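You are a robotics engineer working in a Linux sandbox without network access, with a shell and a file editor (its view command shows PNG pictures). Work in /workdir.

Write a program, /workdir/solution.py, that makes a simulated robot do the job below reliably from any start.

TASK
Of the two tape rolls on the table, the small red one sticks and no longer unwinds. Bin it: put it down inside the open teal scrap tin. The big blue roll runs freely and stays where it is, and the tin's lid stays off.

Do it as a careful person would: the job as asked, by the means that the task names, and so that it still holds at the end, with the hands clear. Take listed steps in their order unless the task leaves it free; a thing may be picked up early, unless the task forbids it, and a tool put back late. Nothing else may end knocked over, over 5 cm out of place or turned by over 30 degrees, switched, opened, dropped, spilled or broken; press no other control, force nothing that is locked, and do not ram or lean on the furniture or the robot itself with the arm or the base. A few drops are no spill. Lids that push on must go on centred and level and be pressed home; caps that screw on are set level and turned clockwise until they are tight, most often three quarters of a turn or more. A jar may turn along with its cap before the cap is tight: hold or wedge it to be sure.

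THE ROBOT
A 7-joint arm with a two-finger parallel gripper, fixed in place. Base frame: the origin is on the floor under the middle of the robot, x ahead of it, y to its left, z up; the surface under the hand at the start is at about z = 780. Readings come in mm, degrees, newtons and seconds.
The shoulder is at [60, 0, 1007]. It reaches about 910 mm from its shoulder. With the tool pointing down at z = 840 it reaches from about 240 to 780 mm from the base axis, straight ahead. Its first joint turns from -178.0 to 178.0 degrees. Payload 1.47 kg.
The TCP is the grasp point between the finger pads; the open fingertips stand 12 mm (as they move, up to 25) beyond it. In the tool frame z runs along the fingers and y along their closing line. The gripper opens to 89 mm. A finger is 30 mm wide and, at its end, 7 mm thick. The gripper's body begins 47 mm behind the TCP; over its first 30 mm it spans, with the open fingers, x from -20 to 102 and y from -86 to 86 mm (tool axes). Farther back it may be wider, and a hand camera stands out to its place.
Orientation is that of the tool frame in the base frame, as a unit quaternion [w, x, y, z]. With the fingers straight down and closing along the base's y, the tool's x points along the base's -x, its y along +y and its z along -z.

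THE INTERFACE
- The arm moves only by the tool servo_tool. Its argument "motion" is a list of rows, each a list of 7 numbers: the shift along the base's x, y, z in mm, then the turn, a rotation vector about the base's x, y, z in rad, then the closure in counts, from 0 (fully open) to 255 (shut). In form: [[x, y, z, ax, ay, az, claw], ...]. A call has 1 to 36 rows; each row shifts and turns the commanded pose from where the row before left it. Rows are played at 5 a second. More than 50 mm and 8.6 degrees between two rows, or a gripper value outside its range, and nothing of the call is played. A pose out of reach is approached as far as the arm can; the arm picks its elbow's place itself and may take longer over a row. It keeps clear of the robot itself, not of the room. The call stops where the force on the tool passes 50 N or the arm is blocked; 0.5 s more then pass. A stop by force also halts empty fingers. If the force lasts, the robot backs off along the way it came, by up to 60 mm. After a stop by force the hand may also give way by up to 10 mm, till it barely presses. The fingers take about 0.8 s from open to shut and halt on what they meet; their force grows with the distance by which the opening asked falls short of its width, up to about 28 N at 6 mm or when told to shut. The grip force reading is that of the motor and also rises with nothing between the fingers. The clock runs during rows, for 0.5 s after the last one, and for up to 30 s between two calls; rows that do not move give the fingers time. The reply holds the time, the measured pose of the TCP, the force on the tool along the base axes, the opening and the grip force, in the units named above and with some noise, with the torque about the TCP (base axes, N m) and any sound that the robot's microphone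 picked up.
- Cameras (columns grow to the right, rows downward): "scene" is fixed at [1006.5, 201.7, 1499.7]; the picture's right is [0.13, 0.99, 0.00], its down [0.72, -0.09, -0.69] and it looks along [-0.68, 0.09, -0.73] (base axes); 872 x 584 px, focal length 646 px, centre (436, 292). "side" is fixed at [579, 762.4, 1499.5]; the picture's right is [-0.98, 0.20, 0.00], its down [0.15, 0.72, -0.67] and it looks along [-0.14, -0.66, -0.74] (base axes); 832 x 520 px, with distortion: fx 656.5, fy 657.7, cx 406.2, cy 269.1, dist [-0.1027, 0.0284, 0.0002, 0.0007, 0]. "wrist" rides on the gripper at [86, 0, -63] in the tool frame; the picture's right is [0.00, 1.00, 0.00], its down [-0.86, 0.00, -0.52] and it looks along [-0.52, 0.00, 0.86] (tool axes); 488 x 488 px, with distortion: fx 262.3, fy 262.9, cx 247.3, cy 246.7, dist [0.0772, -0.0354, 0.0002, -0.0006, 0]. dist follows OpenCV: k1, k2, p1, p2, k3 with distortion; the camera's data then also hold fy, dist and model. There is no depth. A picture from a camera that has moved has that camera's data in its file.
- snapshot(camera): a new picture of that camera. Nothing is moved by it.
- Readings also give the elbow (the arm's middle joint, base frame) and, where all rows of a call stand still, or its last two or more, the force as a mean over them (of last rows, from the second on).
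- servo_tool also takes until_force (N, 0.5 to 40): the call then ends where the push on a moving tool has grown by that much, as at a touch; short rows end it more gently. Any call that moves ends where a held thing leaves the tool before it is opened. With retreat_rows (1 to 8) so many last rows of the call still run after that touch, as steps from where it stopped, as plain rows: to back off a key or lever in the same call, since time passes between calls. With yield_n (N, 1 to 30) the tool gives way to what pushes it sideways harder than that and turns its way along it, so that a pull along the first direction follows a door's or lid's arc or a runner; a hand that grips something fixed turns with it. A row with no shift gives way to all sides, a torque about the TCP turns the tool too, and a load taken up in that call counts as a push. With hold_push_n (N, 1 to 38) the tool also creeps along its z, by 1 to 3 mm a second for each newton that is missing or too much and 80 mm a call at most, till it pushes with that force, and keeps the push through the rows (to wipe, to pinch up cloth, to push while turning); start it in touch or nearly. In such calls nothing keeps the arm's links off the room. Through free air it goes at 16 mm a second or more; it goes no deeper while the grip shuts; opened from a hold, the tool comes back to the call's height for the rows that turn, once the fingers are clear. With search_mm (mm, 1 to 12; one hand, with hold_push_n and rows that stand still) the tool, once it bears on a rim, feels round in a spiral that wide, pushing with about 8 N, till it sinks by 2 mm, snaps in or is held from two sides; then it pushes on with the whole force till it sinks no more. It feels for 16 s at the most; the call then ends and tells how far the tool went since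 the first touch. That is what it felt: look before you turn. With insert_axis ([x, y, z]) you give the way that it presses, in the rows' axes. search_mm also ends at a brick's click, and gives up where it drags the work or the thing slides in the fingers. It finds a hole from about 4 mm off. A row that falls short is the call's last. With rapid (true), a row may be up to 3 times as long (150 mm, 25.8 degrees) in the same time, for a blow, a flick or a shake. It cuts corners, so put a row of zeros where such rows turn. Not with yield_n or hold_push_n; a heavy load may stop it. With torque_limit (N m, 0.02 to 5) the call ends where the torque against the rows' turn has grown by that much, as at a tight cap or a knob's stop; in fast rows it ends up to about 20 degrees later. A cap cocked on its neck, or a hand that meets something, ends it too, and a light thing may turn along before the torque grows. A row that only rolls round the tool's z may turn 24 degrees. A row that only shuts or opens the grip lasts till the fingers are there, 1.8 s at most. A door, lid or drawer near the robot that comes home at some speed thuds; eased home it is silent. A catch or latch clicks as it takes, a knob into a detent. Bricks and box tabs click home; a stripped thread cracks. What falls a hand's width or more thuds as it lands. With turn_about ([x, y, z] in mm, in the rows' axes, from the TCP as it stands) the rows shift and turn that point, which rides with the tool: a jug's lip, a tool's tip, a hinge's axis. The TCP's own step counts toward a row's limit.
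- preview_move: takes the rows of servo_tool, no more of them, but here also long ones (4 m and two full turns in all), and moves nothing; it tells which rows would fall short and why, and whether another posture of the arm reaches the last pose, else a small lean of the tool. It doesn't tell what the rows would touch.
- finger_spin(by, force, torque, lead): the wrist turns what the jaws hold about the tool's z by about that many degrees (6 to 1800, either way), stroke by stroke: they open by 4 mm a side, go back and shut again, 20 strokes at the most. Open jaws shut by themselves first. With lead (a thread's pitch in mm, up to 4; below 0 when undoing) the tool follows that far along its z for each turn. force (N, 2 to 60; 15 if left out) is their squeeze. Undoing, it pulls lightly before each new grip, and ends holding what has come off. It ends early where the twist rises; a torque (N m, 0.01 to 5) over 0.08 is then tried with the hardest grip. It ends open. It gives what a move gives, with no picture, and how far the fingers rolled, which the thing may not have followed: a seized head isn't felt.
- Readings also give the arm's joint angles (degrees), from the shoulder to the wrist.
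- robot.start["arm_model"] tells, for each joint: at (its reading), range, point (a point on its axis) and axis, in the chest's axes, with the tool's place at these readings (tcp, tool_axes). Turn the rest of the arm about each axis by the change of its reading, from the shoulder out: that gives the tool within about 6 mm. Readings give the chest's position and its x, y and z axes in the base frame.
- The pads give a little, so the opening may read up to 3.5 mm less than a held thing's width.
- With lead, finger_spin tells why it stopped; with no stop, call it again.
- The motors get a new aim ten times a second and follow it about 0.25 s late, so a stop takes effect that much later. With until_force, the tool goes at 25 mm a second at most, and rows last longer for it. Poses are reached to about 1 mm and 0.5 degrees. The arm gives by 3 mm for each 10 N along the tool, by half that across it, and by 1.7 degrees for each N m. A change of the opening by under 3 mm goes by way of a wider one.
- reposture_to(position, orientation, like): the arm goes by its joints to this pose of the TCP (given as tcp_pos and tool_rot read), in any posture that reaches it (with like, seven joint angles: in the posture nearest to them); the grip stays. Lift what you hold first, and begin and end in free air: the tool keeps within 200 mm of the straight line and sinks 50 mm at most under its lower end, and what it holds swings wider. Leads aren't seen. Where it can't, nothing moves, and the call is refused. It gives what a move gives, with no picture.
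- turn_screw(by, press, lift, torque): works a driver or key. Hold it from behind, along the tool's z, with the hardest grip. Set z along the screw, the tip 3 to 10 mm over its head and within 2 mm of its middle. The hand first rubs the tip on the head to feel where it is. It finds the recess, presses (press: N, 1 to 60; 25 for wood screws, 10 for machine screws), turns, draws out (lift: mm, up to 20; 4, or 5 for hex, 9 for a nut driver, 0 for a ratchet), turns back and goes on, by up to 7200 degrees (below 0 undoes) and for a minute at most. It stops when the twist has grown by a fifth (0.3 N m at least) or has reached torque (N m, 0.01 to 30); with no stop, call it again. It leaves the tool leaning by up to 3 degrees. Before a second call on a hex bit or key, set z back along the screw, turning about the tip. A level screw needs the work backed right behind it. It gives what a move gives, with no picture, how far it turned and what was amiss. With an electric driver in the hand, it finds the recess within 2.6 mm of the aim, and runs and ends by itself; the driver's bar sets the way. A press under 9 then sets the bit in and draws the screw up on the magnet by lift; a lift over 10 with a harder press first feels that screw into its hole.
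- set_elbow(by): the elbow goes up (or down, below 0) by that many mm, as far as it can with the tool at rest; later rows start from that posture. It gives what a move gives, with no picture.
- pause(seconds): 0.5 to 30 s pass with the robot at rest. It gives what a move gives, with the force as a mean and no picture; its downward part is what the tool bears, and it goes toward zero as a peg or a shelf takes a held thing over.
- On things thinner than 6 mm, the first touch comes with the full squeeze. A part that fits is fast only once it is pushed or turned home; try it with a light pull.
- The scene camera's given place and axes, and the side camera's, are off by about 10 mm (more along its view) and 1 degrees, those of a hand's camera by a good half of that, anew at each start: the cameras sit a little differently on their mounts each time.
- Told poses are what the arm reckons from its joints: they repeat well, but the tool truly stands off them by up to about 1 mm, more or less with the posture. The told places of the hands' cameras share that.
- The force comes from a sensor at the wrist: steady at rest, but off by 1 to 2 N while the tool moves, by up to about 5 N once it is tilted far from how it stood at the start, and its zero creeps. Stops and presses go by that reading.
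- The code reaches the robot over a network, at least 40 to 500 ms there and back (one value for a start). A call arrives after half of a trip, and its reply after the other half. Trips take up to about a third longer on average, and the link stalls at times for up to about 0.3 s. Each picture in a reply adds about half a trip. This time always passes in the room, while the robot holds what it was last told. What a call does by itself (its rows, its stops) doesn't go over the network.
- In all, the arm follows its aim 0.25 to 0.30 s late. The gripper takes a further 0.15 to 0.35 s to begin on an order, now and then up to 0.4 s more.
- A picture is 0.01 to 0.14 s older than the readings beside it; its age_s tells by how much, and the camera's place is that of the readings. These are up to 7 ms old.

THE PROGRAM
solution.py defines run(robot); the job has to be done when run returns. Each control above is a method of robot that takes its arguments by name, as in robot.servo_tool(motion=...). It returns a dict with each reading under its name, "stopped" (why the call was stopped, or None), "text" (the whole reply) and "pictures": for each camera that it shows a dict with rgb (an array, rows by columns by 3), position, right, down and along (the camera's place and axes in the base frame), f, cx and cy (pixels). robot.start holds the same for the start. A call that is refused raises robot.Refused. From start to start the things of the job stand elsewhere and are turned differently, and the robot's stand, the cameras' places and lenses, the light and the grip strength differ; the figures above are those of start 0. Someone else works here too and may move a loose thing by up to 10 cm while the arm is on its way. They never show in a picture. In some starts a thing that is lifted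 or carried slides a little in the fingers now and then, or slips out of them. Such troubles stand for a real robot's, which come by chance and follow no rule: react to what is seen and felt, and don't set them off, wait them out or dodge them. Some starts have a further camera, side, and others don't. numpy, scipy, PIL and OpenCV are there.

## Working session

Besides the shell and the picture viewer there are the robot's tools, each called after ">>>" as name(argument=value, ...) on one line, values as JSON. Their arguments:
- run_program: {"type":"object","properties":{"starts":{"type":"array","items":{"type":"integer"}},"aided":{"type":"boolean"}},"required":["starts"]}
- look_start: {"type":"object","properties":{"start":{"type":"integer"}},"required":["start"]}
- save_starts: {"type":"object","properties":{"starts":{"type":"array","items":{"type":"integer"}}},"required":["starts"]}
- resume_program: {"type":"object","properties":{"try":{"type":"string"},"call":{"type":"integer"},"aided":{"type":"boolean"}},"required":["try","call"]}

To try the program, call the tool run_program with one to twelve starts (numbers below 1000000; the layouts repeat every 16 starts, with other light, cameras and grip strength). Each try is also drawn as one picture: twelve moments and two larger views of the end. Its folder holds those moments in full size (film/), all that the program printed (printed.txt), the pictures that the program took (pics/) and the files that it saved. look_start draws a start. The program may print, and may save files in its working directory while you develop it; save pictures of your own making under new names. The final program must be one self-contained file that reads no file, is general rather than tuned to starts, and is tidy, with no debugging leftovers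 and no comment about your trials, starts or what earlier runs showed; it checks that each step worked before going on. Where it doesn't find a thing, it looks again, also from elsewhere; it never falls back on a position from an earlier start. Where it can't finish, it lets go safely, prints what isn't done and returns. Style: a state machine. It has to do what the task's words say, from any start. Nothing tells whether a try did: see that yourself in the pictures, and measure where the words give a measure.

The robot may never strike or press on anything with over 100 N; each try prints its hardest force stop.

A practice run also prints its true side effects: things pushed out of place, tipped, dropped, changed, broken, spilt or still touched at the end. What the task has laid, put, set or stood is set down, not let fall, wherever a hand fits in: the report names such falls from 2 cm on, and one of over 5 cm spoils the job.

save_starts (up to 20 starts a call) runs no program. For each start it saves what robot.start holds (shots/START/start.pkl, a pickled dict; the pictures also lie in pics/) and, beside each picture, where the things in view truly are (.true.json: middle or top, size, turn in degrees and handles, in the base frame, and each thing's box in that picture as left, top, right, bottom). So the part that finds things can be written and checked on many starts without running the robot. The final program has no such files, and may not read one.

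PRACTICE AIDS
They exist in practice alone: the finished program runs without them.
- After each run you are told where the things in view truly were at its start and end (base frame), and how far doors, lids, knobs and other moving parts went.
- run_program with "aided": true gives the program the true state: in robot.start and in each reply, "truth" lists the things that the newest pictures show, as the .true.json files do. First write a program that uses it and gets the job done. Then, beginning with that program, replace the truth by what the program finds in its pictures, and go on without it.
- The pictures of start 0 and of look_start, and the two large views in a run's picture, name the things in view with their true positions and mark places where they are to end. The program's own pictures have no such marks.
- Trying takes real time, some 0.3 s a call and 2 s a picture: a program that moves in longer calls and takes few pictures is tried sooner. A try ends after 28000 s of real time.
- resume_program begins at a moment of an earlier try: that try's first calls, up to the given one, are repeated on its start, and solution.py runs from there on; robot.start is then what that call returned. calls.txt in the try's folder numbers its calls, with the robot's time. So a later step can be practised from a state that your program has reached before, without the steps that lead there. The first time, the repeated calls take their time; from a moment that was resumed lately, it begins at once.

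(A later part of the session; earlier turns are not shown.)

>>> run_program(starts=[13,7,8,9], aided=true)

```text
start 13: the program ran to its end; ended at 29 s after 21 calls; force stops 0; side effects: none; picture: runs/007_start13/film.png
truly, at the start (base frame, mm): insulating tape middle [489.0, -496.0, 789.0], turned 67.0 degrees; scrap tin middle [603.0, -281.0, 820.0], turned 90.0 degrees
truly, at the end (base frame, mm): insulating tape middle [489.0, -496.0, 789.0], turned 67.0 degrees; scrap tin middle [603.0, -281.0, 820.0], turned 90.0 degrees; masking tape middle [296.0, -439.0, 792.0], turned -135.0 degrees; pusher back button middle [446.0, -559.0, 832.0], slid to -0.0 (shut 0.0, open 5.0); stack press button middle [407.0, -597.0, 832.0], slid to -0.0 (shut 0.0, open 5.0); cell call button middle [368.0, -636.0, 832.0], slid to -0.0 (shut 0.0, open 5.0); clamp switch middle [320.0, -684.0, 838.0], turned to -45.0 degrees (shut -45.0, open 45.0)
truly, parts that move: pusher back button slides from 0 (shut) to 5 (open) mm: -0 at the start, -0 to -0 on the way, -0 at the end; stack press button slides from 0 (shut) to 5 (open) mm: -0 at the start, -0 to -0 on the way, -0 at the end; cell call button slides from 0 (shut) to 5 (open) mm: -0 at the start, -0 to -0 on the way, -0 at the end; clamp switch turns from -45 (shut) to 45 (open) degrees: -45 at the start, -45 to -45 on the way, -45 at the end
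{'stopped': None, 'text': 'every row is in reach', 'every row is in reach': '', 'truth': [{'name': 'insulating tape', 'centre': [489.0, -496.0, 789.0], 'size': [62.0, 62.0, 19.0], 'yaw': 67.0, 'tilt': 0, 'foot_top_z': [780.0, 799.0]}, {'name': 'scrap tin', 'centre': [603.0, -281.0, 820.0], 'size': [96.0, 96.0, 80.0], 'yaw': 90.0, 'tilt': 0, 'foot_top_z': [780.0, 860.0]}, {'name': 'masking tape', 'centre': [296.0, -439.0, 792.0], 'size': [112.0, 112.0, 25.0], 'yaw': -135.0, 'tilt': 0, 'foot_top_z': [780.0, 805.0]}, {'name': 'pusher back button', 'centre': [446.0, -559.0, 832.0], 'handles': [[446.0, -559.0, 838.0]], 'moves': 'slides', 'axis': [0.0, 0.0, -1.0], 'now': -0.0, 'shut_open': [0.0, 5.0]}, {'name': 'stack press button', 'centre': [407.0, -597.0, 832.0], 'handles': [[407.0, -597.0, 838.0]], 'moves': 'slides', 'axis': [0.0, 0.0, -1.0], 'now': -0.0, 'shut_open': [0.0, 5.0]}, {'name': 'cell call button', 'centre': [368.0, -636.0, 832.0], 'handles': [[368.0, -636.0, 838.0]], 'moves': 'slides', 'axis': [0.0, 0.0, -1.0], 'now': -0.0, 'shut_open': [0.0, 5.0]}, {'name': 'clamp switch', 'centre': [320.0, -684.0, 838.0], 'handles': [[320.0, -684.0, 844.0]], 'moves': 'turns', 'axis': [0.0, 0.0, -1.0], 'pivot': [320.0, -684.0, 825.0], 'now': -45.0, 'shut_open': [-45.0, 45.0]}], 'pictures': {}}

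start 7: the program ran to its end; ended at 29 s after 21 calls; force stops 0; side effects: none; picture: runs/007_start7/film.png
truly, at the start (base frame, mm): insulating tape middle [727.0, 368.0, 789.0], turned 119.0 degrees; scrap tin middle [615.0, 184.0, 820.0], turned -5.0 degrees
truly, at the end (base frame, mm): insulating tape middle [727.0, 368.0, 789.0], turned 119.0 degrees; scrap tin middle [615.0, 184.0, 820.0], turned -5.0 degrees; lid middle [396.0, 495.0, 802.0], turned -45.0 degrees; pusher back button middle [912.0, 234.0, 832.0], slid to -0.0 (shut 0.0, open 5.0); stack press button middle [951.0, 195.0, 832.0], slid to -0.0 (shut 0.0, open 5.0); masking tape middle [842.0, 35.0, 792.0], turned -45.0 degrees
truly, parts that move: pusher back button slides from 0 (shut) to 5 (open) mm: -0 at the start, -0 to -0 on the way, -0 at the end; stack press button slides from 0 (shut) to 5 (open) mm: -0 at the start, -0 to -0 on the way, -0 at the end
{'stopped': None, 'text': 'would fall short: row 2 (row 2: the arm is stretched; short by 268.0 mm and 0.0 degrees; no clear posture reaches the last pose from here)', 'would fall short': 'row 2 (row 2: the arm is stretched; short by 268.0 mm and 0.0 degrees; no clear posture reaches the last pose from here)', 'truth': [{'name': 'insulating tape', 'centre': [727.0, 368.0, 789.0], 'size': [62.0, 62.0, 19.0], 'yaw': 119.0, 'tilt': 0, 'foot_top_z': [780.0, 799.0]}, {'name': 'scrap tin', 'centre': [615.0, 184.0, 820.0], 'size': [96.0, 96.0, 80.0], 'yaw': -5.0, 'tilt': 0, 'foot_top_z': [780.0, 860.0]}, {'name': 'lid', 'centre': [396.0, 495.0, 802.0], 'size': [101.0, 101.0, 44.0], 'yaw': -45.0, 'tilt': 0, 'foot_top_z': [780.0, 824.0], 'handles': [[396.0, 495.0, 819.0]]}, {'name': 'pusher back button',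 'centre': [912.0, 234.0, 832.0], 'handles': [[912.0, 234.0, 838.0]], 'moves': 'slides', 'axis': [0.0, 0.0, -1.0], 'now': -0.0, 'shut_open': [0.0, 5.0]}, {'name': 'stack press button', 'centre': [951.0, 195.0, 832.0], 'handles': [[951.0, 195.0, 838.0]], 'moves': 'slides', 'axis': [0.0, 0.0, -1.0], 'now': -0.0, 'shut_open': [0.0, 5.0]}, {'name': 'masking tape', 'centre': [842.0, 35.0, 792.0], 'size': [112.0, 112.0, 25.0], 'yaw': -45.0, 'tilt': 0, 'foot_top_z': [780.0, 805.0]}], 'pictures': {}}

start 8: the program ran to its end; ended at 27 s after 21 calls; force stops 0; side effects: none; picture: runs/007_start8/film.png
truly, at the start (base frame, mm): insulating tape middle [294.0, 692.0, 789.0], turned -5.0 degrees; scrap tin middle [342.0, 817.0, 820.0], turned 56.0 degrees
truly, at the end (base frame, mm): insulating tape middle [294.0, 692.0, 789.0], turned -5.0 degrees; scrap tin middle [342.0, 817.0, 820.0], turned 56.0 degrees; masking tape middle [492.0, 720.0, 792.0], turned 0.0 degrees; lid middle [-70.0, 730.0, 802.0], turned 0.0 degrees
truly, parts that move: pusher back button slides from 0 (shut) to 5 (open) mm: -0 at the start, -0 to -0 on the way, -0 at the end; stack press button slides from 0 (shut) to 5 (open) mm: -0 at the start, -0 to -0 on the way, -0 at the end; cell call button slides from 0 (shut) to 5 (open) mm: -0 at the start, -0 to -0 on the way, -0 at the end
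{'stopped': None, 'text': 'would fall short: row 2 (row 2: the arm is stretched; short by 207.0 mm and 0.0 degrees; no clear posture reaches the last pose from here)', 'would fall short': 'row 2 (row 2: the arm is stretched; short by 207.0 mm and 0.0 degrees; no clear posture reaches the last pose from here)', 'truth': [{'name': 'insulating tape', 'centre': [294.0, 692.0, 789.0], 'size': [62.0, 62.0, 19.0], 'yaw': -5.0, 'tilt': 0, 'foot_top_z': [780.0, 799.0]}, {'name': 'scrap tin', 'centre': [342.0, 817.0, 820.0], 'size': [96.0, 96.0, 80.0], 'yaw': 56.0, 'tilt': 0, 'foot_top_z': [780.0, 860.0]}, {'name': 'masking tape', 'centre': [492.0, 720.0, 792.0], 'size': [112.0, 112.0, 25.0], 'yaw': 0.0, 'tilt': 0, 'foot_top_z': [780.0, 805.0]}, {'name': 'lid', 'centre': [-70.0, 730.0, 802.0], 'size': [101.0, 101.0, 44.0], 'yaw': 0.0, 'tilt': 0, 'foot_top_z': [780.0, 824.0], 'handles': [[-70.0, 730.0, 819.0]]}], 'pictures': {}}

start 9: the program ran to its end; ended at 31 s after 21 calls; force stops 0; side effects: none; picture: runs/007_start9/film.png
truly, at the start (base frame, mm): insulating tape middle [693.0, 526.0, 789.0], turned 179.0 degrees; scrap tin middle [626.0, 400.0, 820.0], turned 31.0 degrees
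truly, at the end (base frame, mm): insulating tape middle [693.0, 526.0, 789.0], turned 179.0 degrees; scrap tin middle [626.0, 400.0, 820.0], turned 31.0 degrees; lid middle [396.0, 566.0, 802.0], turned -45.0 degrees; masking tape middle [797.0, 217.0, 792.0], turned -45.0 degrees; pusher back button middle [912.0, 304.0, 832.0], slid to -0.0 (shut 0.0, open 5.0)
truly, parts that move: pusher back button slides from 0 (shut) to 5 (open) mm: -0 at the start, -0 to -0 on the way, -0 at the end
{'stopped': None, 'text': 'would fall short: row 2 (row 2: the arm is stretched; short by 330.0 mm and 0.0 degrees; no clear posture reaches the last pose from here)', 'would fall short': 'row 2 (row 2: the arm is stretched; short by 330.0 mm and 0.0 degrees; no clear posture reaches the last pose from here)', 'truth': [{'name': 'insulating tape', 'centre': [693.0, 526.0, 789.0], 'size': [62.0, 62.0, 19.0], 'yaw': 179.0, 'tilt': 0, 'foot_top_z': [780.0, 799.0]}, {'name': 'scrap tin', 'centre': [626.0, 400.0, 820.0], 'size': [96.0, 96.0, 80.0], 'yaw': 31.0, 'tilt': 0, 'foot_top_z': [780.0, 860.0]}, {'name': 'lid', 'centre': [396.0, 566.0, 802.0], 'size': [101.0, 101.0, 44.0], 'yaw': -45.0, 'tilt': 0, 'foot_top_z': [780.0, 824.0], 'handles': [[396.0, 566.0, 819.0]]}, {'name': 'masking tape', 'centre': [797.0, 217.0, 792.0], 'size': [112.0, 112.0, 25.0], 'yaw': -45.0, 'tilt': 0, 'foot_top_z': [780.0, 805.0]}, {'name': 'pusher back button', 'centre': [912.0, 304.0, 832.0], 'handles': [[912.0, 304.0, 838.0]], 'moves': 'slides', 'axis': [0.0, 0.0, -1.0], 'now': -0.0, 'shut_open': [0.0, 5.0]}], 'pictures': {}}
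```

```bash
cd /workdir; cat runs/007_start{13,8}/log.txt; python3 - <<'E'
import pickle,cv2,numpy as np
rows=[]
for s in (13,7,8,9):
    d=pickle.load(open(f'runs/007_start{s}/survey.pkl','rb'))
    k=d[:5] if s==8 else d[5:]
    rows.append(np.hstack([cv2.resize(p['rgb'],(380,380),interpolation=cv2.INTER_AREA) for n,p,t in k]))
cv2.imwrite('/tmp/a.png',np.vstack(rows)[:,:,::-1])
E
```

```text
POSE [ 512. -234. 1030.] 26 100.0 err 0.7 0.3 [-38.4, -11.7, 10.5, 128.3, 3.7, 37.7, 97.3] 3.3 None
POSE [ 512. -234. 1030.] 26 50.0 err 0.7 0.3 [-32.0, -11.9, 4.4, 128.9, 1.8, 36.9, 48.6] 6.1 None
POSE [ 512. -234. 1030.] 26 0.0 err 0.5 0.1 [-25.7, -11.8, -1.5, 128.7, -0.4, 37.1, 0.4] 8.9 None
POSE [ 512. -234. 1030.] 26 -50.0 err 0.8 0.2 [-19.5, -11.9, -7.3, 128.8, -3.0, 37.0, -47.7] 11.7 None
POSE [ 512. -234. 1030.] 26 -100.0 err 0.5 0.1 [-13.0, -12.0, -13.6, 128.6, -4.9, 37.1, -96.4] 14.5 None
POSE [ 399. -392. 1030.] 30 -100.0 err 0.9 0.3 [-24.4, -12.7, -23.9, 130.5, -9.7, 31.7, -92.8] 16.7 None
POSE [ 399. -392. 1030.] 30 -50.0 err 0.6 0.2 [-31.0, -12.2, -17.4, 130.4, -7.3, 31.6, -44.5] 19.5 None
POSE [ 399. -392. 1030.] 30 -0.0 err 1.0 0.1 [-37.2, -11.9, -11.5, 130.4, -4.6, 31.7, 3.5] 22.4 None
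POSE [ 399. -392. 1030.] 30 50.0 err 1.0 0.0 [-43.2, -11.6, -5.6, 130.5, -2.5, 31.4, 52.0] 25.1 None
POSE [ 399. -392. 1030.] 30 100.0 err 1.3 0.2 [-53.1, -11.7, 3.8, 130.5, 1.3, 31.6, 99.1] 28.0 None
POSE [ 294.  678. 1030.] 35 -100.0 err 0.6 0.2 [71.6, 24.1, -0.7, 89.2, 0.3, 31.6, -100.3] 2.3 None
POSE [ 294.  678. 1030.] 35 -50.0 err 0.4 0.3 [80.0, 24.4, -10.9, 89.4, 8.0, 31.5, -54.9] 5.0 None
POSE [ 294.  678. 1030.] 35 -0.0 err 0.4 0.2 [88.5, 25.8, -21.4, 88.5, 15.8, 33.0, -9.7] 7.7 None
POSE [ 294.  678. 1030.] 35 50.0 err 0.4 0.3 [94.8, 27.1, -29.3, 88.4, 22.1, 33.5, 36.6] 10.4 None
POSE [ 294.  678. 1030.] 35 100.0 err 0.5 0.2 [102.1, 29.7, -39.3, 87.5, 30.6, 36.0, 81.9] 13.2 None
POSE [ 240.  532. 1030.] 35 100.0 err 0.7 0.2 [121.1, -7.9, -49.1, 126.7, -13.1, 23.9, 109.3] 15.3 None
POSE [ 240.  532. 1030.] 35 50.0 err 0.8 0.1 [129.7, -9.6, -57.4, 126.6, -18.3, 24.3, 63.2] 18.0 None
POSE [ 240.  532. 1030.] 35 0.0 err 0.7 0.3 [141.1, -13.9, -67.9, 126.0, -28.1, 26.0, 19.9] 20.7 None
POSE [ 240.  532. 1030.] 35 -50.0 err 0.5 0.1 [150.0, -20.4, -74.9, 124.6, -40.1, 29.9, -21.7] 23.4 None
POSE [ 240.  532. 1030.] 35 -100.0 err 0.4 0.4 [155.9, -29.7, -77.3, 123.2, -52.8, 36.2, -64.0] 26.1 None
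```

View /tmp/a.png

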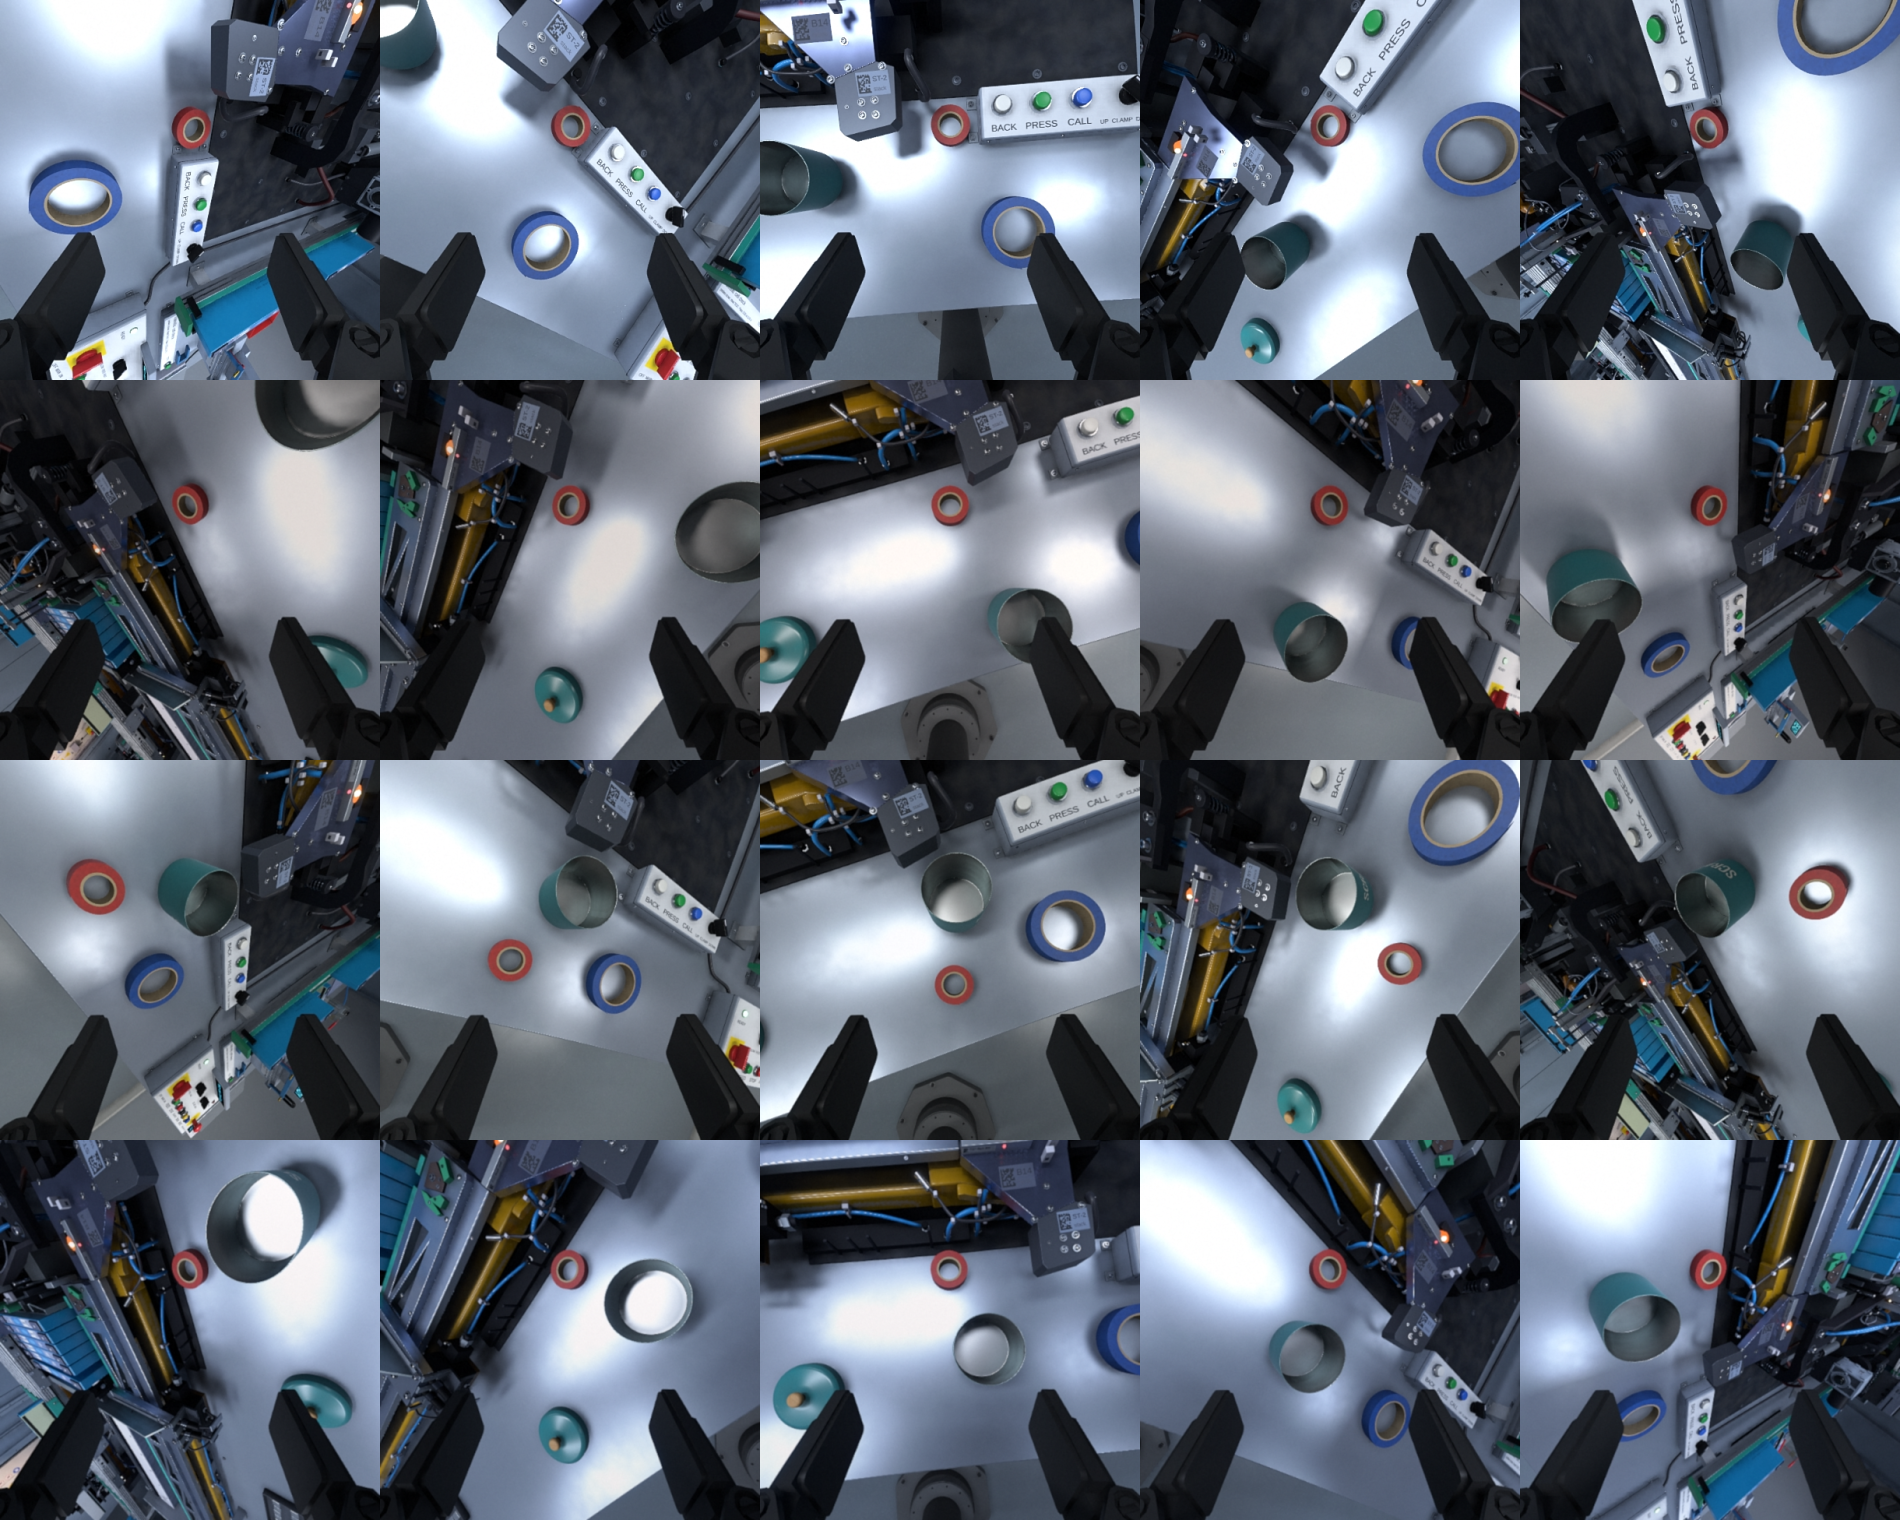

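```bash
cd /workdir; cat > dev/a_head.py <<'E'
"""Put the small red tape roll down inside the open teal scrap tin.

The tin is too narrow for a hand that spans the whole roll, so the roll is
pinched by its wall, with one finger in its hole. Lengths are in mm, angles
in degrees unless a name says otherwise.
"""
from collections import namedtuple
from itertools import product

import cv2
import numpy as np
from scipy import ndimage
from scipy.optimize import least_squares, minimize
from scipy.spatial import ConvexHull, cKDTree
from scipy.spatial.transform import Rotation

UP = np.array([0.0, 0.0, 1.0])
BENCH_Z = 780.0

# A cylinder that is coloured outside, but for a disc on its end faces.
Shape = namedtuple("Shape", "colour radius height disc")
ROLL = Shape("red", 31.0, 19.0, 20.5)
TIN = Shape("teal", 48.0, 80.0, 48.0)
HOLE_RADIUS = 17.5
TIN_WALL = 4.0

Thing = namedtuple("Thing", "centre axis")


# ---------------------------------------------------------------- geometry

def unit(v):
    return v / (np.linalg.norm(v, axis=-1, keepdims=True) + 1e-12)


def turn(axis, degrees):
    return Rotation.from_rotvec(np.radians(degrees) * np.asarray(axis, float)).as_matrix()


def heading(degrees):
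    return np.array([np.cos(np.radians(degrees)), np.sin(np.radians(degrees)), 0.0])


def wrap(degrees):
    return (degrees + 180.0) % 360.0 - 180.0


def frame_about(axis):
    """A rotation matrix whose third column is the axis."""
    first = unit(np.cross(np.eye(3)[np.argmin(np.abs(axis))], axis))
    return np.column_stack([first, np.cross(axis, first), axis])


def circle(count):
    angles = np.arange(count) * 2 * np.pi / count
    return np.column_stack([np.cos(angles), np.sin(angles), np.zeros(count)])


def rest_height(shape, axis):
    """Height of a cylinder's centre over its lowest point."""
    upright = min(abs(axis[2]), 1.0)
    return shape.height / 2 * upright + shape.radius * np.sqrt(1 - upright ** 2)


# -------------------------------------------------------------------- hand

FINGER_HALF_WIDTH = 15.0


def finger_joint(width):
    """y and z of a finger's root joint in the tool frame, at this opening."""
    y = width / 2 + 26.0
    return y, np.sqrt(55.0 ** 2 - (y - 35.0) ** 2) - 90.9


def fingertip_z(width):
    return finger_joint(width)[1] + 61.0


def hand_parts(width):
    """Corners of the convex parts of the hand in the tool frame; fingers first."""
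    pad = width / 2
    jy, jz = finger_joint(width)
    crank = np.arctan2(jy - 35.0, jz + 90.9) + np.radians(32.0)
    elbow = (35.0 + 54.0 * np.sin(crank), 54.0 * np.cos(crank) - 90.9)
    linkage = [
        (FINGER_HALF_WIDTH, [(pad, jz + 61), (pad + 7, jz + 61), (pad + 11, jz + 25), (pad, jz + 20)]),
        (13.0, [(pad + 1, jz + 22), (pad + 10, jz + 25), (pad + 22, jz + 12), (26, -80), (14, -76)]),
        (8.0, [(pad + 20, jz + 14), (pad + 31, jz + 4.5), elbow, (42, -94), (28, -90)]),
    ]
    parts = [np.array([(x, side * y, z) for x in (-half, half) for y, z in outline])
             for half, outline in linkage for side in (-1, 1)]
    parts.append(np.array([(sx * x, sy * y, z) for sx in (-1, 1) for sy in (-1, 1)
                           for x, y, z in ((17, 48, -47), (24, 56, -80), (38, 50, -150))], float))
    parts.append(np.array(list(product((68, 104), (-18, 18), (-46, -82))), float))
    parts.append(np.array([(x + dx, y, z) for x, z in ((86, -70), (30, -135))
                           for dx in (-10, 10) for y in (-8, 8)], float))
    parts.append(np.array(list(product((-60, -25), (-18, 18), (-70, -112))), float))
    parts.append(np.vstack([46 * circle(10) + [0, 0, z] for z in (-150, -290)]))
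    return parts


E
cat > dev/b_vision.py <<'E'
# ------------------------------------------------------------------ vision

CAMERA_PLACE = np.array([86.0, 0.0, -63.0])
CAMERA_AXES = np.column_stack([[0, 1, 0], unit(np.array([-0.856, 0, -0.517])),
                               unit(np.array([-0.517, 0, 0.856]))])


class Mount:
    """What is known of the hand camera's true seat: a shift and a turn (rad) in its axes."""

    def __init__(self):
        self.offset = np.zeros(6)
        self.weight = np.diag(1 / np.array([4.0, 4.0, 5.0, 0.01, 0.01, 0.01]))


class View:
    """An undistorted picture with its camera. Hand pictures get a mount and an opening."""

    def __init__(self, picture, mount=None, width=None):
        self.K = np.array([[picture["f"], 0, picture["cx"]],
                           [0, picture.get("fy", picture["f"]), picture["cy"]], [0, 0, 1.0]])
        self.told_place = np.array(picture["position"], float)
        self.told_axes = Rotation.from_matrix(np.column_stack(
            [picture["right"], picture["down"], picture["along"]])).as_matrix()
        self.mount = mount
        raw = np.ascontiguousarray(picture["rgb"]).astype(np.float32)
        self.size = raw.shape[1::-1]
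        maps = cv2.initUndistortRectifyMap(self.K, np.array(picture.get("dist", np.zeros(5)), float),
                                           None, self.K, self.size, cv2.CV_32FC1)
        rgb = cv2.remap(raw, *maps, cv2.INTER_CUBIC, borderMode=cv2.BORDER_REPLICATE).clip(0, 255)
        self.open = ((maps[0] > 1) & (maps[0] < self.size[0] - 2)
                     & (maps[1] > 1) & (maps[1] < self.size[1] - 2))
        if mount is not None:
            self.open &= ~self._hand_mask(width)
        self.grey = rgb.mean(axis=2)
        plain = self.open & (self.grey > 50) & (self.grey < 220) & (np.ptp(rgb, axis=2) < 0.45 * self.grey)
        if plain.any():
            cast = np.median(rgb[plain] / self.grey[plain, None], axis=0)
            rgb = rgb / cast.astype(np.float32)
        red, green, blue = cv2.split(cv2.GaussianBlur(rgb, (0, 0), 0.8))
        self.tone = {"red": red - green, "teal": green - red}
        self.mask = {
            "red": (red - green > 0.27 * (red + green) + 5) & (green - blue < 0.36 * (red - blue)) & self.open,
            "teal": ((green - red > 0.11 * (red + green) + 3) & (blue - green < 0.35 * (green - red))
                     & (green - blue < 0.9 * (green - red)) & self.open),
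        }

    def _hand_mask(self, width):
        shift, spin = self.mount.offset[:3], Rotation.from_rotvec(self.mount.offset[3:]).as_matrix()
        mask = np.zeros(self.size[::-1], np.uint8)
        for part in hand_parts(width)[:7]:
            local = ((part - CAMERA_PLACE) @ CAMERA_AXES - shift) @ spin
            pixels = local @ self.K.T
            pixels = pixels[:, :2] / np.maximum(pixels[:, 2:], 5.0)
            cv2.fillConvexPoly(mask, cv2.convexHull(pixels.round().astype(np.int32)), 1)
        margin = 6 if self.mount.offset.any() else 18
        return cv2.dilate(mask, cv2.getStructuringElement(cv2.MORPH_ELLIPSE, (2 * margin + 1,) * 2)) > 0

    def pose(self, offset=None):
        if self.mount is None:
            return self.told_place, self.told_axes
        offset = self.mount.offset if offset is None else offset
        return (self.told_place + self.told_axes @ offset[:3],
                self.told_axes @ Rotation.from_rotvec(offset[3:]).as_matrix())

    def project(self, points, offset=None):
        place, axes = self.pose(offset)
        pixels = (points - place) @ axes @ self.K.T
        return pixels[..., :2] / np.maximum(pixels[..., 2:], 1.0)

    def on_level(self, pixels, z):
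        """Where the rays through these pixels meet the level z."""
        place, axes = self.pose()
        rays = np.insert(np.asarray(pixels, float), 2, 1.0, axis=-1) @ np.linalg.inv(self.K).T @ axes.T
        return place + rays * ((z - place[2]) / np.minimum(rays[..., 2], -1e-3))[..., None]

    @staticmethod
    def sample(image, pixels):
        pixels = pixels.astype(np.float32)
        return cv2.remap(image.astype(np.float32), pixels[..., 0], pixels[..., 1], cv2.INTER_LINEAR)


def match_colour(view, shape, thing, slack):
    """Slide the shape's drawn colour over the picture: the best overlap (0 to 1) and its shift."""
    ring = circle(32) @ frame_about(thing.axis).T
    facing = np.sign((view.pose()[0] - thing.centre) @ thing.axis)
    end = facing * thing.axis * shape.height / 2
    body = view.project(thing.centre + np.vstack([shape.radius * ring + end, shape.radius * ring - end]))
    disc = view.project(thing.centre + shape.disc * ring + end)
    extent = np.ptp(body, axis=0).max()
    middle = body.mean(axis=0)
    if not 12 < extent < 420 or (middle < 0).any() or (middle >= view.size).any():
        return 0.0, np.zeros(2)
    corner = np.floor(body.min(axis=0) - 0.12 * extent).astype(int)
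    size = np.ceil(body.max(axis=0) + 0.12 * extent).astype(int) - corner
    drawn = np.zeros(size[::-1], np.uint8)
    for outline, value in ((body, 1), (disc, 0)):
        cv2.fillConvexPoly(drawn, cv2.convexHull(((outline - corner) * 16).astype(np.int32)), value, shift=4)
    near = cv2.dilate(drawn, np.ones((int(0.24 * extent) | 1,) * 2, np.uint8))
    cv2.fillConvexPoly(near, cv2.convexHull((disc - corner).astype(np.int32)), 1)
    reach = int(slack * extent / (2 * shape.radius)) + 1
    shift = np.float32([[1, 0, reach - corner[0]], [0, 1, reach - corner[1]]])
    coloured, visible = (cv2.warpAffine(image.astype(np.float32), shift, tuple(size + 2 * reach))
                         for image in (view.mask[shape.colour], view.open))
    both, seen, around = (cv2.matchTemplate(image, template.astype(np.float32), cv2.TM_CCORR)
                          for image, template in ((coloured, drawn), (visible, drawn), (coloured, near)))
    overlap = both / (np.maximum(seen, 0.6 * drawn.sum()) + around - both + 0.02 * near.sum())
    row, column = np.unravel_index(np.argmax(overlap), overlap.shape)
    return float(overlap[row, column]), np.array([column, row]) - reach


def spot(view, shape, axes):
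    """Scored guesses at the shape standing on the bench, one for each patch of its colour."""
    count, _, stats, middles = cv2.connectedComponentsWithStats(view.mask[shape.colour].astype(np.uint8))
    guesses = []
    for area, middle in zip(stats[1:, cv2.CC_STAT_AREA], middles[1:]):
        point = view.on_level(middle, BENCH_Z + shape.height / 2)
        true_area = area * (np.linalg.norm(point - view.pose()[0]) / view.K[0, 0]) ** 2
        if not 250 < true_area < 20 * shape.radius ** 2 or np.hypot(*point[:2]) > 1150:
            continue
        tries = []
        for axis in axes:
            level = BENCH_Z + rest_height(shape, axis)
            centre = view.on_level(middle, level)
            for slack in (1.2 * shape.radius, 0.3 * shape.radius):
                score, shift = match_colour(view, shape, Thing(centre, axis), slack)
                centre = view.on_level(view.project(centre) + shift, level)
            tries.append((score, Thing(centre, axis)))
        guesses.append(max(tries, key=lambda scored: scored[0]))
    return [guess for guess in guesses if guess[0] > 0.25]


def find(views, shape, axes):
    """Places where the views agree on the shape, best first, as (weight, thing)."""
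    guesses = [(score, thing, view) for view in views for score, thing in spot(view, shape, axes)]
    places = []
    for score, thing, _ in sorted(guesses, key=lambda guess: -guess[0]):
        if all(np.linalg.norm(thing.centre - other.centre) > 45 for _, other in places):
            votes = {id(view): s for s, other, view in sorted(guesses, key=lambda guess: guess[0])
                     if np.linalg.norm(thing.centre - other.centre) <= 45}
            places.append((sum(s ** 3 for s in votes.values()), thing))
    return sorted(places, key=lambda place: -place[0])


def outline(view, shape, thing):
    """Points of the shape's visible edges in its own frame, with their normals in the picture.

    The normals point away from the colour. The last result marks edges that have colour on one side.
    """
    frame = frame_about(thing.axis)
    eye = (view.pose()[0] - thing.centre) @ frame
    ring = circle(72)
    side_seen = ring @ eye > shape.radius
    points, along, sense, coloured = [], [], [], []
    for end in (-1, 1):
        lift = UP * end * shape.height / 2
        face_seen = end * eye[2] > shape.height / 2
        edges = [(shape.radius, side_seen != face_seen, 1)]
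        if face_seen:
            edges.append((shape.disc, side_seen | (shape.disc < shape.radius), -1))
        for radius, chosen, sign in edges:
            points.append(radius * ring[chosen] + lift)
            along.append(np.cross(UP, ring[chosen]))
            sense.append(np.column_stack([np.tile(lift if sign < 0 else 0 * lift, (chosen.sum(), 1)),
                                          np.full(chosen.sum(), sign)]))
            coloured.append(side_seen[chosen] | (shape.disc < shape.radius))
    points, along, sense, coloured = (np.concatenate(v) for v in (points, along, sense, coloured))
    pixels = view.project(thing.centre + points @ frame.T)
    tangents = unit(view.project(thing.centre + (points + along) @ frame.T) - pixels)
    normals = tangents[:, ::-1] * [1, -1]
    outward = pixels - view.project(thing.centre + sense[:, :3] @ frame.T)
    normals *= (np.sign((normals * outward).sum(axis=1)) * sense[:, 3])[:, None]
    return points, pixels, normals, coloured


def trace_edges(view, shape, thing, reach):
    """Look across the outline for the true edges: model points, found pixels, normals, share found."""
    points, pixels, normals, coloured = outline(view, shape, thing)
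    steps = np.arange(-reach - 1, reach + 1.01, 0.5)
    probes = pixels[:, None] + steps[:, None] * normals[:, None]
    in_sight = view.sample(view.open, probes).min(axis=1) > 0.99
    tone, grey = view.sample(view.tone[shape.colour], probes), view.sample(view.grey, probes)
    response = tone[:, :-4] - tone[:, 4:]
    response[~coloured] = 0.5 * np.abs(grey[:, :-4] - grey[:, 4:])[~coloured]
    best = np.argmax(response * (1 - 0.4 * (steps[2:-2] / reach) ** 2), axis=1).clip(1, len(steps) - 6)
    before, peak, after = (response[np.arange(len(best)), best + k] for k in (-1, 0, 1))
    curve = np.minimum(before - 2 * peak + after, -1e-3)
    distance = steps[2:-2][best] + 0.5 * np.clip((before - after) / (2 * curve), -1, 1)
    found = in_sight & (peak > (9 if shape is ROLL else 4))
    return points[found], (pixels + distance[:, None] * normals)[found], normals[found], in_sight.sum()


def fit(views, shape, guess, level_sd, tilt_sd, calibrate=False, reaches=(9, 5, 3)):
    """Fit the shape to the edges in the views.

    level_sd and tilt_sd say how far its height and axis may leave the guess. With calibrate the hand
    camera's seat is fitted too. Returns the thing, for each view the share of the outline that fits,
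    and the mount as this fit has it.
    """
    mount = views[0].mount
    basis = frame_about(guess.axis)
    prior = mount.offset.copy() if calibrate else np.zeros(0)
    values = np.concatenate([guess.centre, [0.0, 0.0], prior])

    def swing(v):
        return Rotation.from_rotvec(basis[:, :2] @ v[3:5]).as_matrix()

    def misses(v, view, edges):
        points, pixels, normals = edges
        model = view.project(v[:3] + points @ swing(v).T, v[5:] if calibrate else None)
        return ((model - pixels) * normals).sum(axis=1)

    def residuals(v):
        parts = [np.arcsinh(2 * misses(v, view, edges)) / 4 for view, edges in zip(views, traced)]
        parts += [(v[:3] - guess.centre) / [100.0, 100.0, level_sd], v[3:5] / np.radians(tilt_sd)]
        if calibrate:
            parts.append(mount.weight @ (v[5:] - prior))
        return np.concatenate(parts)

    for reach in reaches:
        thing = Thing(values[:3], swing(values) @ guess.axis)
        traced, in_sight = [], []
        if calibrate:
            mount.offset = values[5:]
        for view in views:
            points, pixels, normals, count = trace_edges(view, shape, thing, reach)
            traced.append((points @ frame_about(thing.axis).T @ swing(values), pixels, normals))
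            in_sight.append(count)
        result = least_squares(residuals, values, x_scale="jac", max_nfev=15)
        values = result.x
    shares = np.array([(np.abs(misses(values, view, edges)) < 1.3).sum() / max(count, 45)
                       for view, edges, count in zip(views, traced, in_sight)])
    learnt = Mount()
    if calibrate:
        mount.offset, learnt.offset = prior, values[5:]
        spread = np.linalg.inv(result.jac.T @ result.jac)[5:, 5:]
        learnt.weight = np.linalg.cholesky(np.linalg.inv(spread)).T
    return Thing(values[:3], swing(values) @ guess.axis), shares, learnt


E
cat > dev/t_find.py <<'E'
import sys,pickle,json,glob,time
exec(open('dev/a_head.py').read()+open('dev/b_vision.py').read())
AX=[UP]+[heading(a) for a in range(0,180,30)]
for f in sorted(glob.glob('shots/*/start.pkl'),key=lambda f:int(f.split('/')[1])):
    d=pickle.load(open(f,'rb')); tr={}
    for g in glob.glob(f.replace('start.pkl','pics/*.true.json')):
        for t in json.load(open(g))['things']: tr[t['name']]=np.array(t['centre'])
    t0=time.time()
    vs={c:View(p,Mount() if c=='wrist' else None,88.7) for c,p in d['pictures'].items()}
    out=f.split('/')[1]
    for sh,n,ax in((ROLL,'insulating tape',AX),(TIN,'scrap tin',[UP])):
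        pl=find(list(vs.values()),sh,ax)
        out+=' | '+' '.join('%.2f@%d%s'%(w,np.linalg.norm(t.centre-tr[n]),'' if t.axis[2] else 'e') for w,t in pl[:3])
        pl=find([vs['scene'],vs['wrist']],sh,ax)
        out+=' / '+' '.join('%.2f@%d%s'%(w,np.linalg.norm(t.centre-tr[n]),'' if t.axis[2] else 'e') for w,t in pl[:2])
    print(out,'%.1fs'%(time.time()-t0))
E
python3 dev/t_find.py
```

```text
0 | 1.33@17 0.13@613 / 0.85@17 | 0.96@8 0.34@209 0.07@221 / 0.60@3 0.34@209 0.4s
1 | 1.46@20 0.12@697 0.03@552e / 1.06@20 0.12@697 | 0.56@16 0.31@316 0.04@310 / 0.43@16 0.04@310 0.4s
2 | 0.49@26 0.46@20 / 0.46@20 | 0.87@23 0.86@25 0.33@215 / 0.87@23 0.33@215 0.3s
3 | 0.90@29 0.29@606 / 0.46@5 0.15@606 | 1.59@20 0.38@404 0.10@752 / 0.90@2 0.38@404 0.4s
4 | 1.48@5 / 0.97@23 | 1.50@13 0.78@281 / 1.00@13 0.51@281 0.3s
5 | 1.22@19 / 0.79@19 | 1.30@7 0.72@195 / 0.74@4 0.35@179 0.3s
6 | 1.24@13 / 0.79@13 | 1.65@11 0.86@299 / 1.04@11 0.55@295 0.3s
7 | 0.39@5 / 0.30@5 | 1.57@10 0.61@392 0.05@692 / 0.91@3 0.32@392 0.3s
8 | 1.79@12 / 1.07@16 | 1.86@13 0.30@442 0.03@71 / 1.15@23 0.30@442 0.3s
9 | 0.73@6 0.09@771e / 0.31@5 | 1.32@10 0.32@281 / 0.88@10 0.19@281 0.3s
10 | 1.33@28 / 0.71@18 | 1.60@21 0.41@202 / 0.90@15 0.41@202 0.4s
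11 | 1.48@3 0.24@727 / 0.81@13 0.10@701 | 1.79@10 0.37@494 / 1.06@16 0.37@494 0.4s
12 | 1.01@18 0.17@730 0.14@777 / 0.79@18 0.17@730 | 1.00@9 0.37@190 0.20@851 / 0.45@19 0.20@851 0.5s
13 | 0.97@6 0.11@556e / 0.69@6 | 0.81@11 0.61@282 0.04@803 / 0.69@11 0.46@282 0.4s
14 | 1.36@7 / 1.07@7 | 0.98@6 0.76@298 0.03@361 / 0.58@13 0.53@298 0.4s
15 | 0.93@11 0.11@410e 0.09@467 / 0.59@11 0.09@467 | 1.20@6 0.30@385 / 0.80@6 0.21@385 0.4s
```

```bash
cd /workdir; python3 - <<'E'
s=open('dev/b_vision.py').read()
old=s[s.index("    near = cv2.dilate(drawn"):s.index("    reach = int(slack")]
new='''    near = cv2.dilate(drawn, np.ones((int(0.24 * extent) | 1,) * 2, np.uint8))
    inner = disc.mean(axis=0) + 0.8 * (disc - disc.mean(axis=0))
    cv2.fillConvexPoly(near, cv2.convexHull((inner - corner).round().astype(np.int32)), 4)
'''
s=s.replace(old,new).replace("0.02 * near.sum())","0.02 * (near > 0).sum())").replace("> 45 for _","> 60 for _").replace("<= 45}","<= 60}")
open('dev/b_vision.py','w').write(s)
E
python3 dev/t_find.py
cat > dev/t_fit.py <<'E'
import sys,pickle,json,glob,time
exec(open('dev/a_head.py').read()+open('dev/b_vision.py').read())
np.set_printoptions(precision=2,suppress=True,linewidth=200)
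AX=[UP]+[heading(a) for a in range(0,180,30)]
for f in sorted(glob.glob('runs/*/survey.pkl')):
    d=pickle.load(open(f,'rb')); m=Mount(); print(f)
    for sh,n,ax,k in((TIN,'scrap tin',[UP],d[:5]),(ROLL,'insulating tape',AX,d[5:])):
        t0=time.time()
        tr=np.array([t['centre'] for t in k[-1][2] if t['name']==n][0])
        vs=[View(p,m,88.7) for _,p,_ in k]
        pl=find(vs,sh,ax)
        th,sh_,l=fit(vs,sh,pl[0][1],2.0,1 if sh is TIN else 10,True)
        m.offset,m.weight=l.offset,l.weight
        print('  ',n,' '.join('%.2f@%d'%(w,np.linalg.norm(t.centre-tr)) for w,t in pl[:3]),'err',th.centre-tr,'ax',th.axis,'sh',sh_,'m',m.offset*[1,1,1,57,57,57],'%.1fs'%(time.time()-t0))
E
python3 dev/t_fit.py
```

```text
0 | 1.33@17 0.11@621 / 0.85@17 | 0.97@8 0.20@209 0.07@221 / 0.61@3 0.20@209 0.4s
1 | 1.46@20 0.11@703 0.03@552e / 1.06@20 0.11@703 | 0.57@16 0.10@319 0.04@310 / 0.44@16 0.04@310 0.4s
2 | 0.95@26 / 0.46@20 | 1.37@23 0.20@215 0.09@235 / 0.87@23 0.20@215 0.3s
3 | 0.90@29 0.26@637 / 0.46@5 0.14@637 | 1.61@20 0.41@404 0.10@767 / 0.92@2 0.41@404 0.5s
4 | 1.48@5 / 0.97@23 | 1.52@13 0.48@281 / 1.01@13 0.41@281 0.3s
5 | 1.22@19 / 0.79@19 | 1.26@7 0.50@195 / 0.75@4 0.07@179 0.3s
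6 | 1.24@13 / 0.79@13 | 1.66@11 0.82@299 / 1.05@11 0.51@295 0.3s
7 | 0.39@5 / 0.30@5 | 1.59@10 0.31@392 0.05@692 / 0.92@3 0.19@392 0.3s
8 | 1.79@12 / 1.07@16 | 1.83@23 0.28@445 0.02@449 / 1.16@23 0.28@445 0.4s
9 | 0.73@6 0.08@768e / 0.31@5 | 1.34@10 0.14@284 / 0.88@10 0.08@284 0.3s
10 | 1.33@28 / 0.71@18 | 1.61@21 0.37@202 / 0.91@15 0.37@202 0.4s
11 | 1.48@3 0.22@731 / 0.81@13 0.10@711 | 1.81@10 0.37@494 / 1.07@16 0.37@494 0.4s
12 | 1.02@18 0.25@736 / 0.79@18 0.25@736 | 1.01@9 0.32@190 0.19@888 / 0.46@19 0.19@888 0.5s
13 | 0.97@6 0.09@554e / 0.69@6 | 0.82@11 0.22@282 0.07@275 / 0.70@11 0.22@282 0.5s
14 | 1.36@7 / 1.07@7 | 0.98@6 0.45@300 0.03@361 / 0.58@13 0.34@300 0.4s
15 | 0.93@11 0.10@408e 0.08@481 / 0.59@11 0.08@481 | 1.21@6 0.15@387 / 0.80@6 0.10@387 0.4s
runs/007_start13/survey.pkl
   scrap tin 0.85@260 0.74@9 0.06@547 err [104.66 235.07   0.06] ax [0. 0. 1.] sh [0.35 0.73 0.65 0.18 0.  ] m [ 1.12  1.06  1.37 -0.15  0.28  0.13] 0.4s
   insulating tape 2.01@1 0.22@671 0.20@557 err [ 0.23 -1.15 -0.98] ax [0.   0.01 1.  ] sh [0.97 0.95 0.9  0.84 0.97] m [ 3.09  3.55 -5.07 -0.14  0.12  0.03] 0.4s
runs/007_start7/survey.pkl
   scrap tin 0.64@9 0.29@379 err [-0.46 -0.28 -1.05] ax [0.   0.01 1.  ] sh [0.94 0.97 0.88 0.95 0.95] m [ 3.04  2.52 -4.36 -0.12  0.23  0.08] 0.3s
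   insulating tape 2.45@1 err [-0.31 -0.28 -0.76] ax [-0.02  0.    1.  ] sh [0.99 0.95 0.85 0.97 0.98] m [ 1.98  2.27 -5.47 -0.29  0.41  0.25] 0.3s
runs/007_start8/survey.pkl
   scrap tin 1.85@7 0.39@428 err [-0.57  0.98 -0.18] ax [-0.01 -0.    1.  ] sh [0.92 0.95 0.91 0.91 0.8 ] m [-3.52 -3.21 -3.77  0.56 -0.4  -0.03] 0.3s
   insulating tape 2.67@1 err [-0.07  1.68  0.04] ax [-0.01 -0.01  1.  ] sh [0.99 0.95 0.9  0.97 0.98] m [-3.89 -3.59 -4.28  0.43 -0.33  0.02] 0.3s
runs/007_start9/survey.pkl
   scrap tin 1.35@8 0.76@293 err [-1.39 -0.55 -0.98] ax [-0.  0.  1.] sh [0.94 0.94 0.95 0.91 0.93] m [ 3.04 -0.71 -6.72  0.29  0.37  0.14] 0.3s
   insulating tape 2.26@1 err [-0.4  -0.78 -1.13] ax [-0.03 -0.03  1.  ] sh [0.95 0.83 0.88 0.95 0.97] m [ 2.08 -0.35 -8.21  0.21  0.54  0.27] 0.3s
```

```bash
cd /workdir; cat > dev/t_mask.py <<'E'
import sys,pickle,json,glob,time
exec(open('dev/a_head.py').read()+open('dev/b_vision.py').read())
rows=[]
for s in (13,7):
    d=pickle.load(open(f'runs/007_start{s}/survey.pkl','rb')); m=Mount()
    r1=[];r2=[]
    for _,p,_ in d[:4]:
        v=View(p,m,88.7); im=p['rgb'].copy(); r1.append(im)
        k=np.repeat(v.grey[...,None],3,2).astype(np.uint8)//2; k[v.mask['teal']]=(0,255,255); k[v.mask['red']]=(255,0,0); k[~v.open,2]=150
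        r2.append(k)
    rows+=[np.hstack(r1),np.hstack(r2)]
cv2.imwrite('/tmp/a.png',cv2.resize(np.vstack(rows)[:,:,::-1],None,fx=.75,fy=.75,interpolation=cv2.INTER_AREA))
E
python3 dev/t_mask.py
```

```text
(no output)
```

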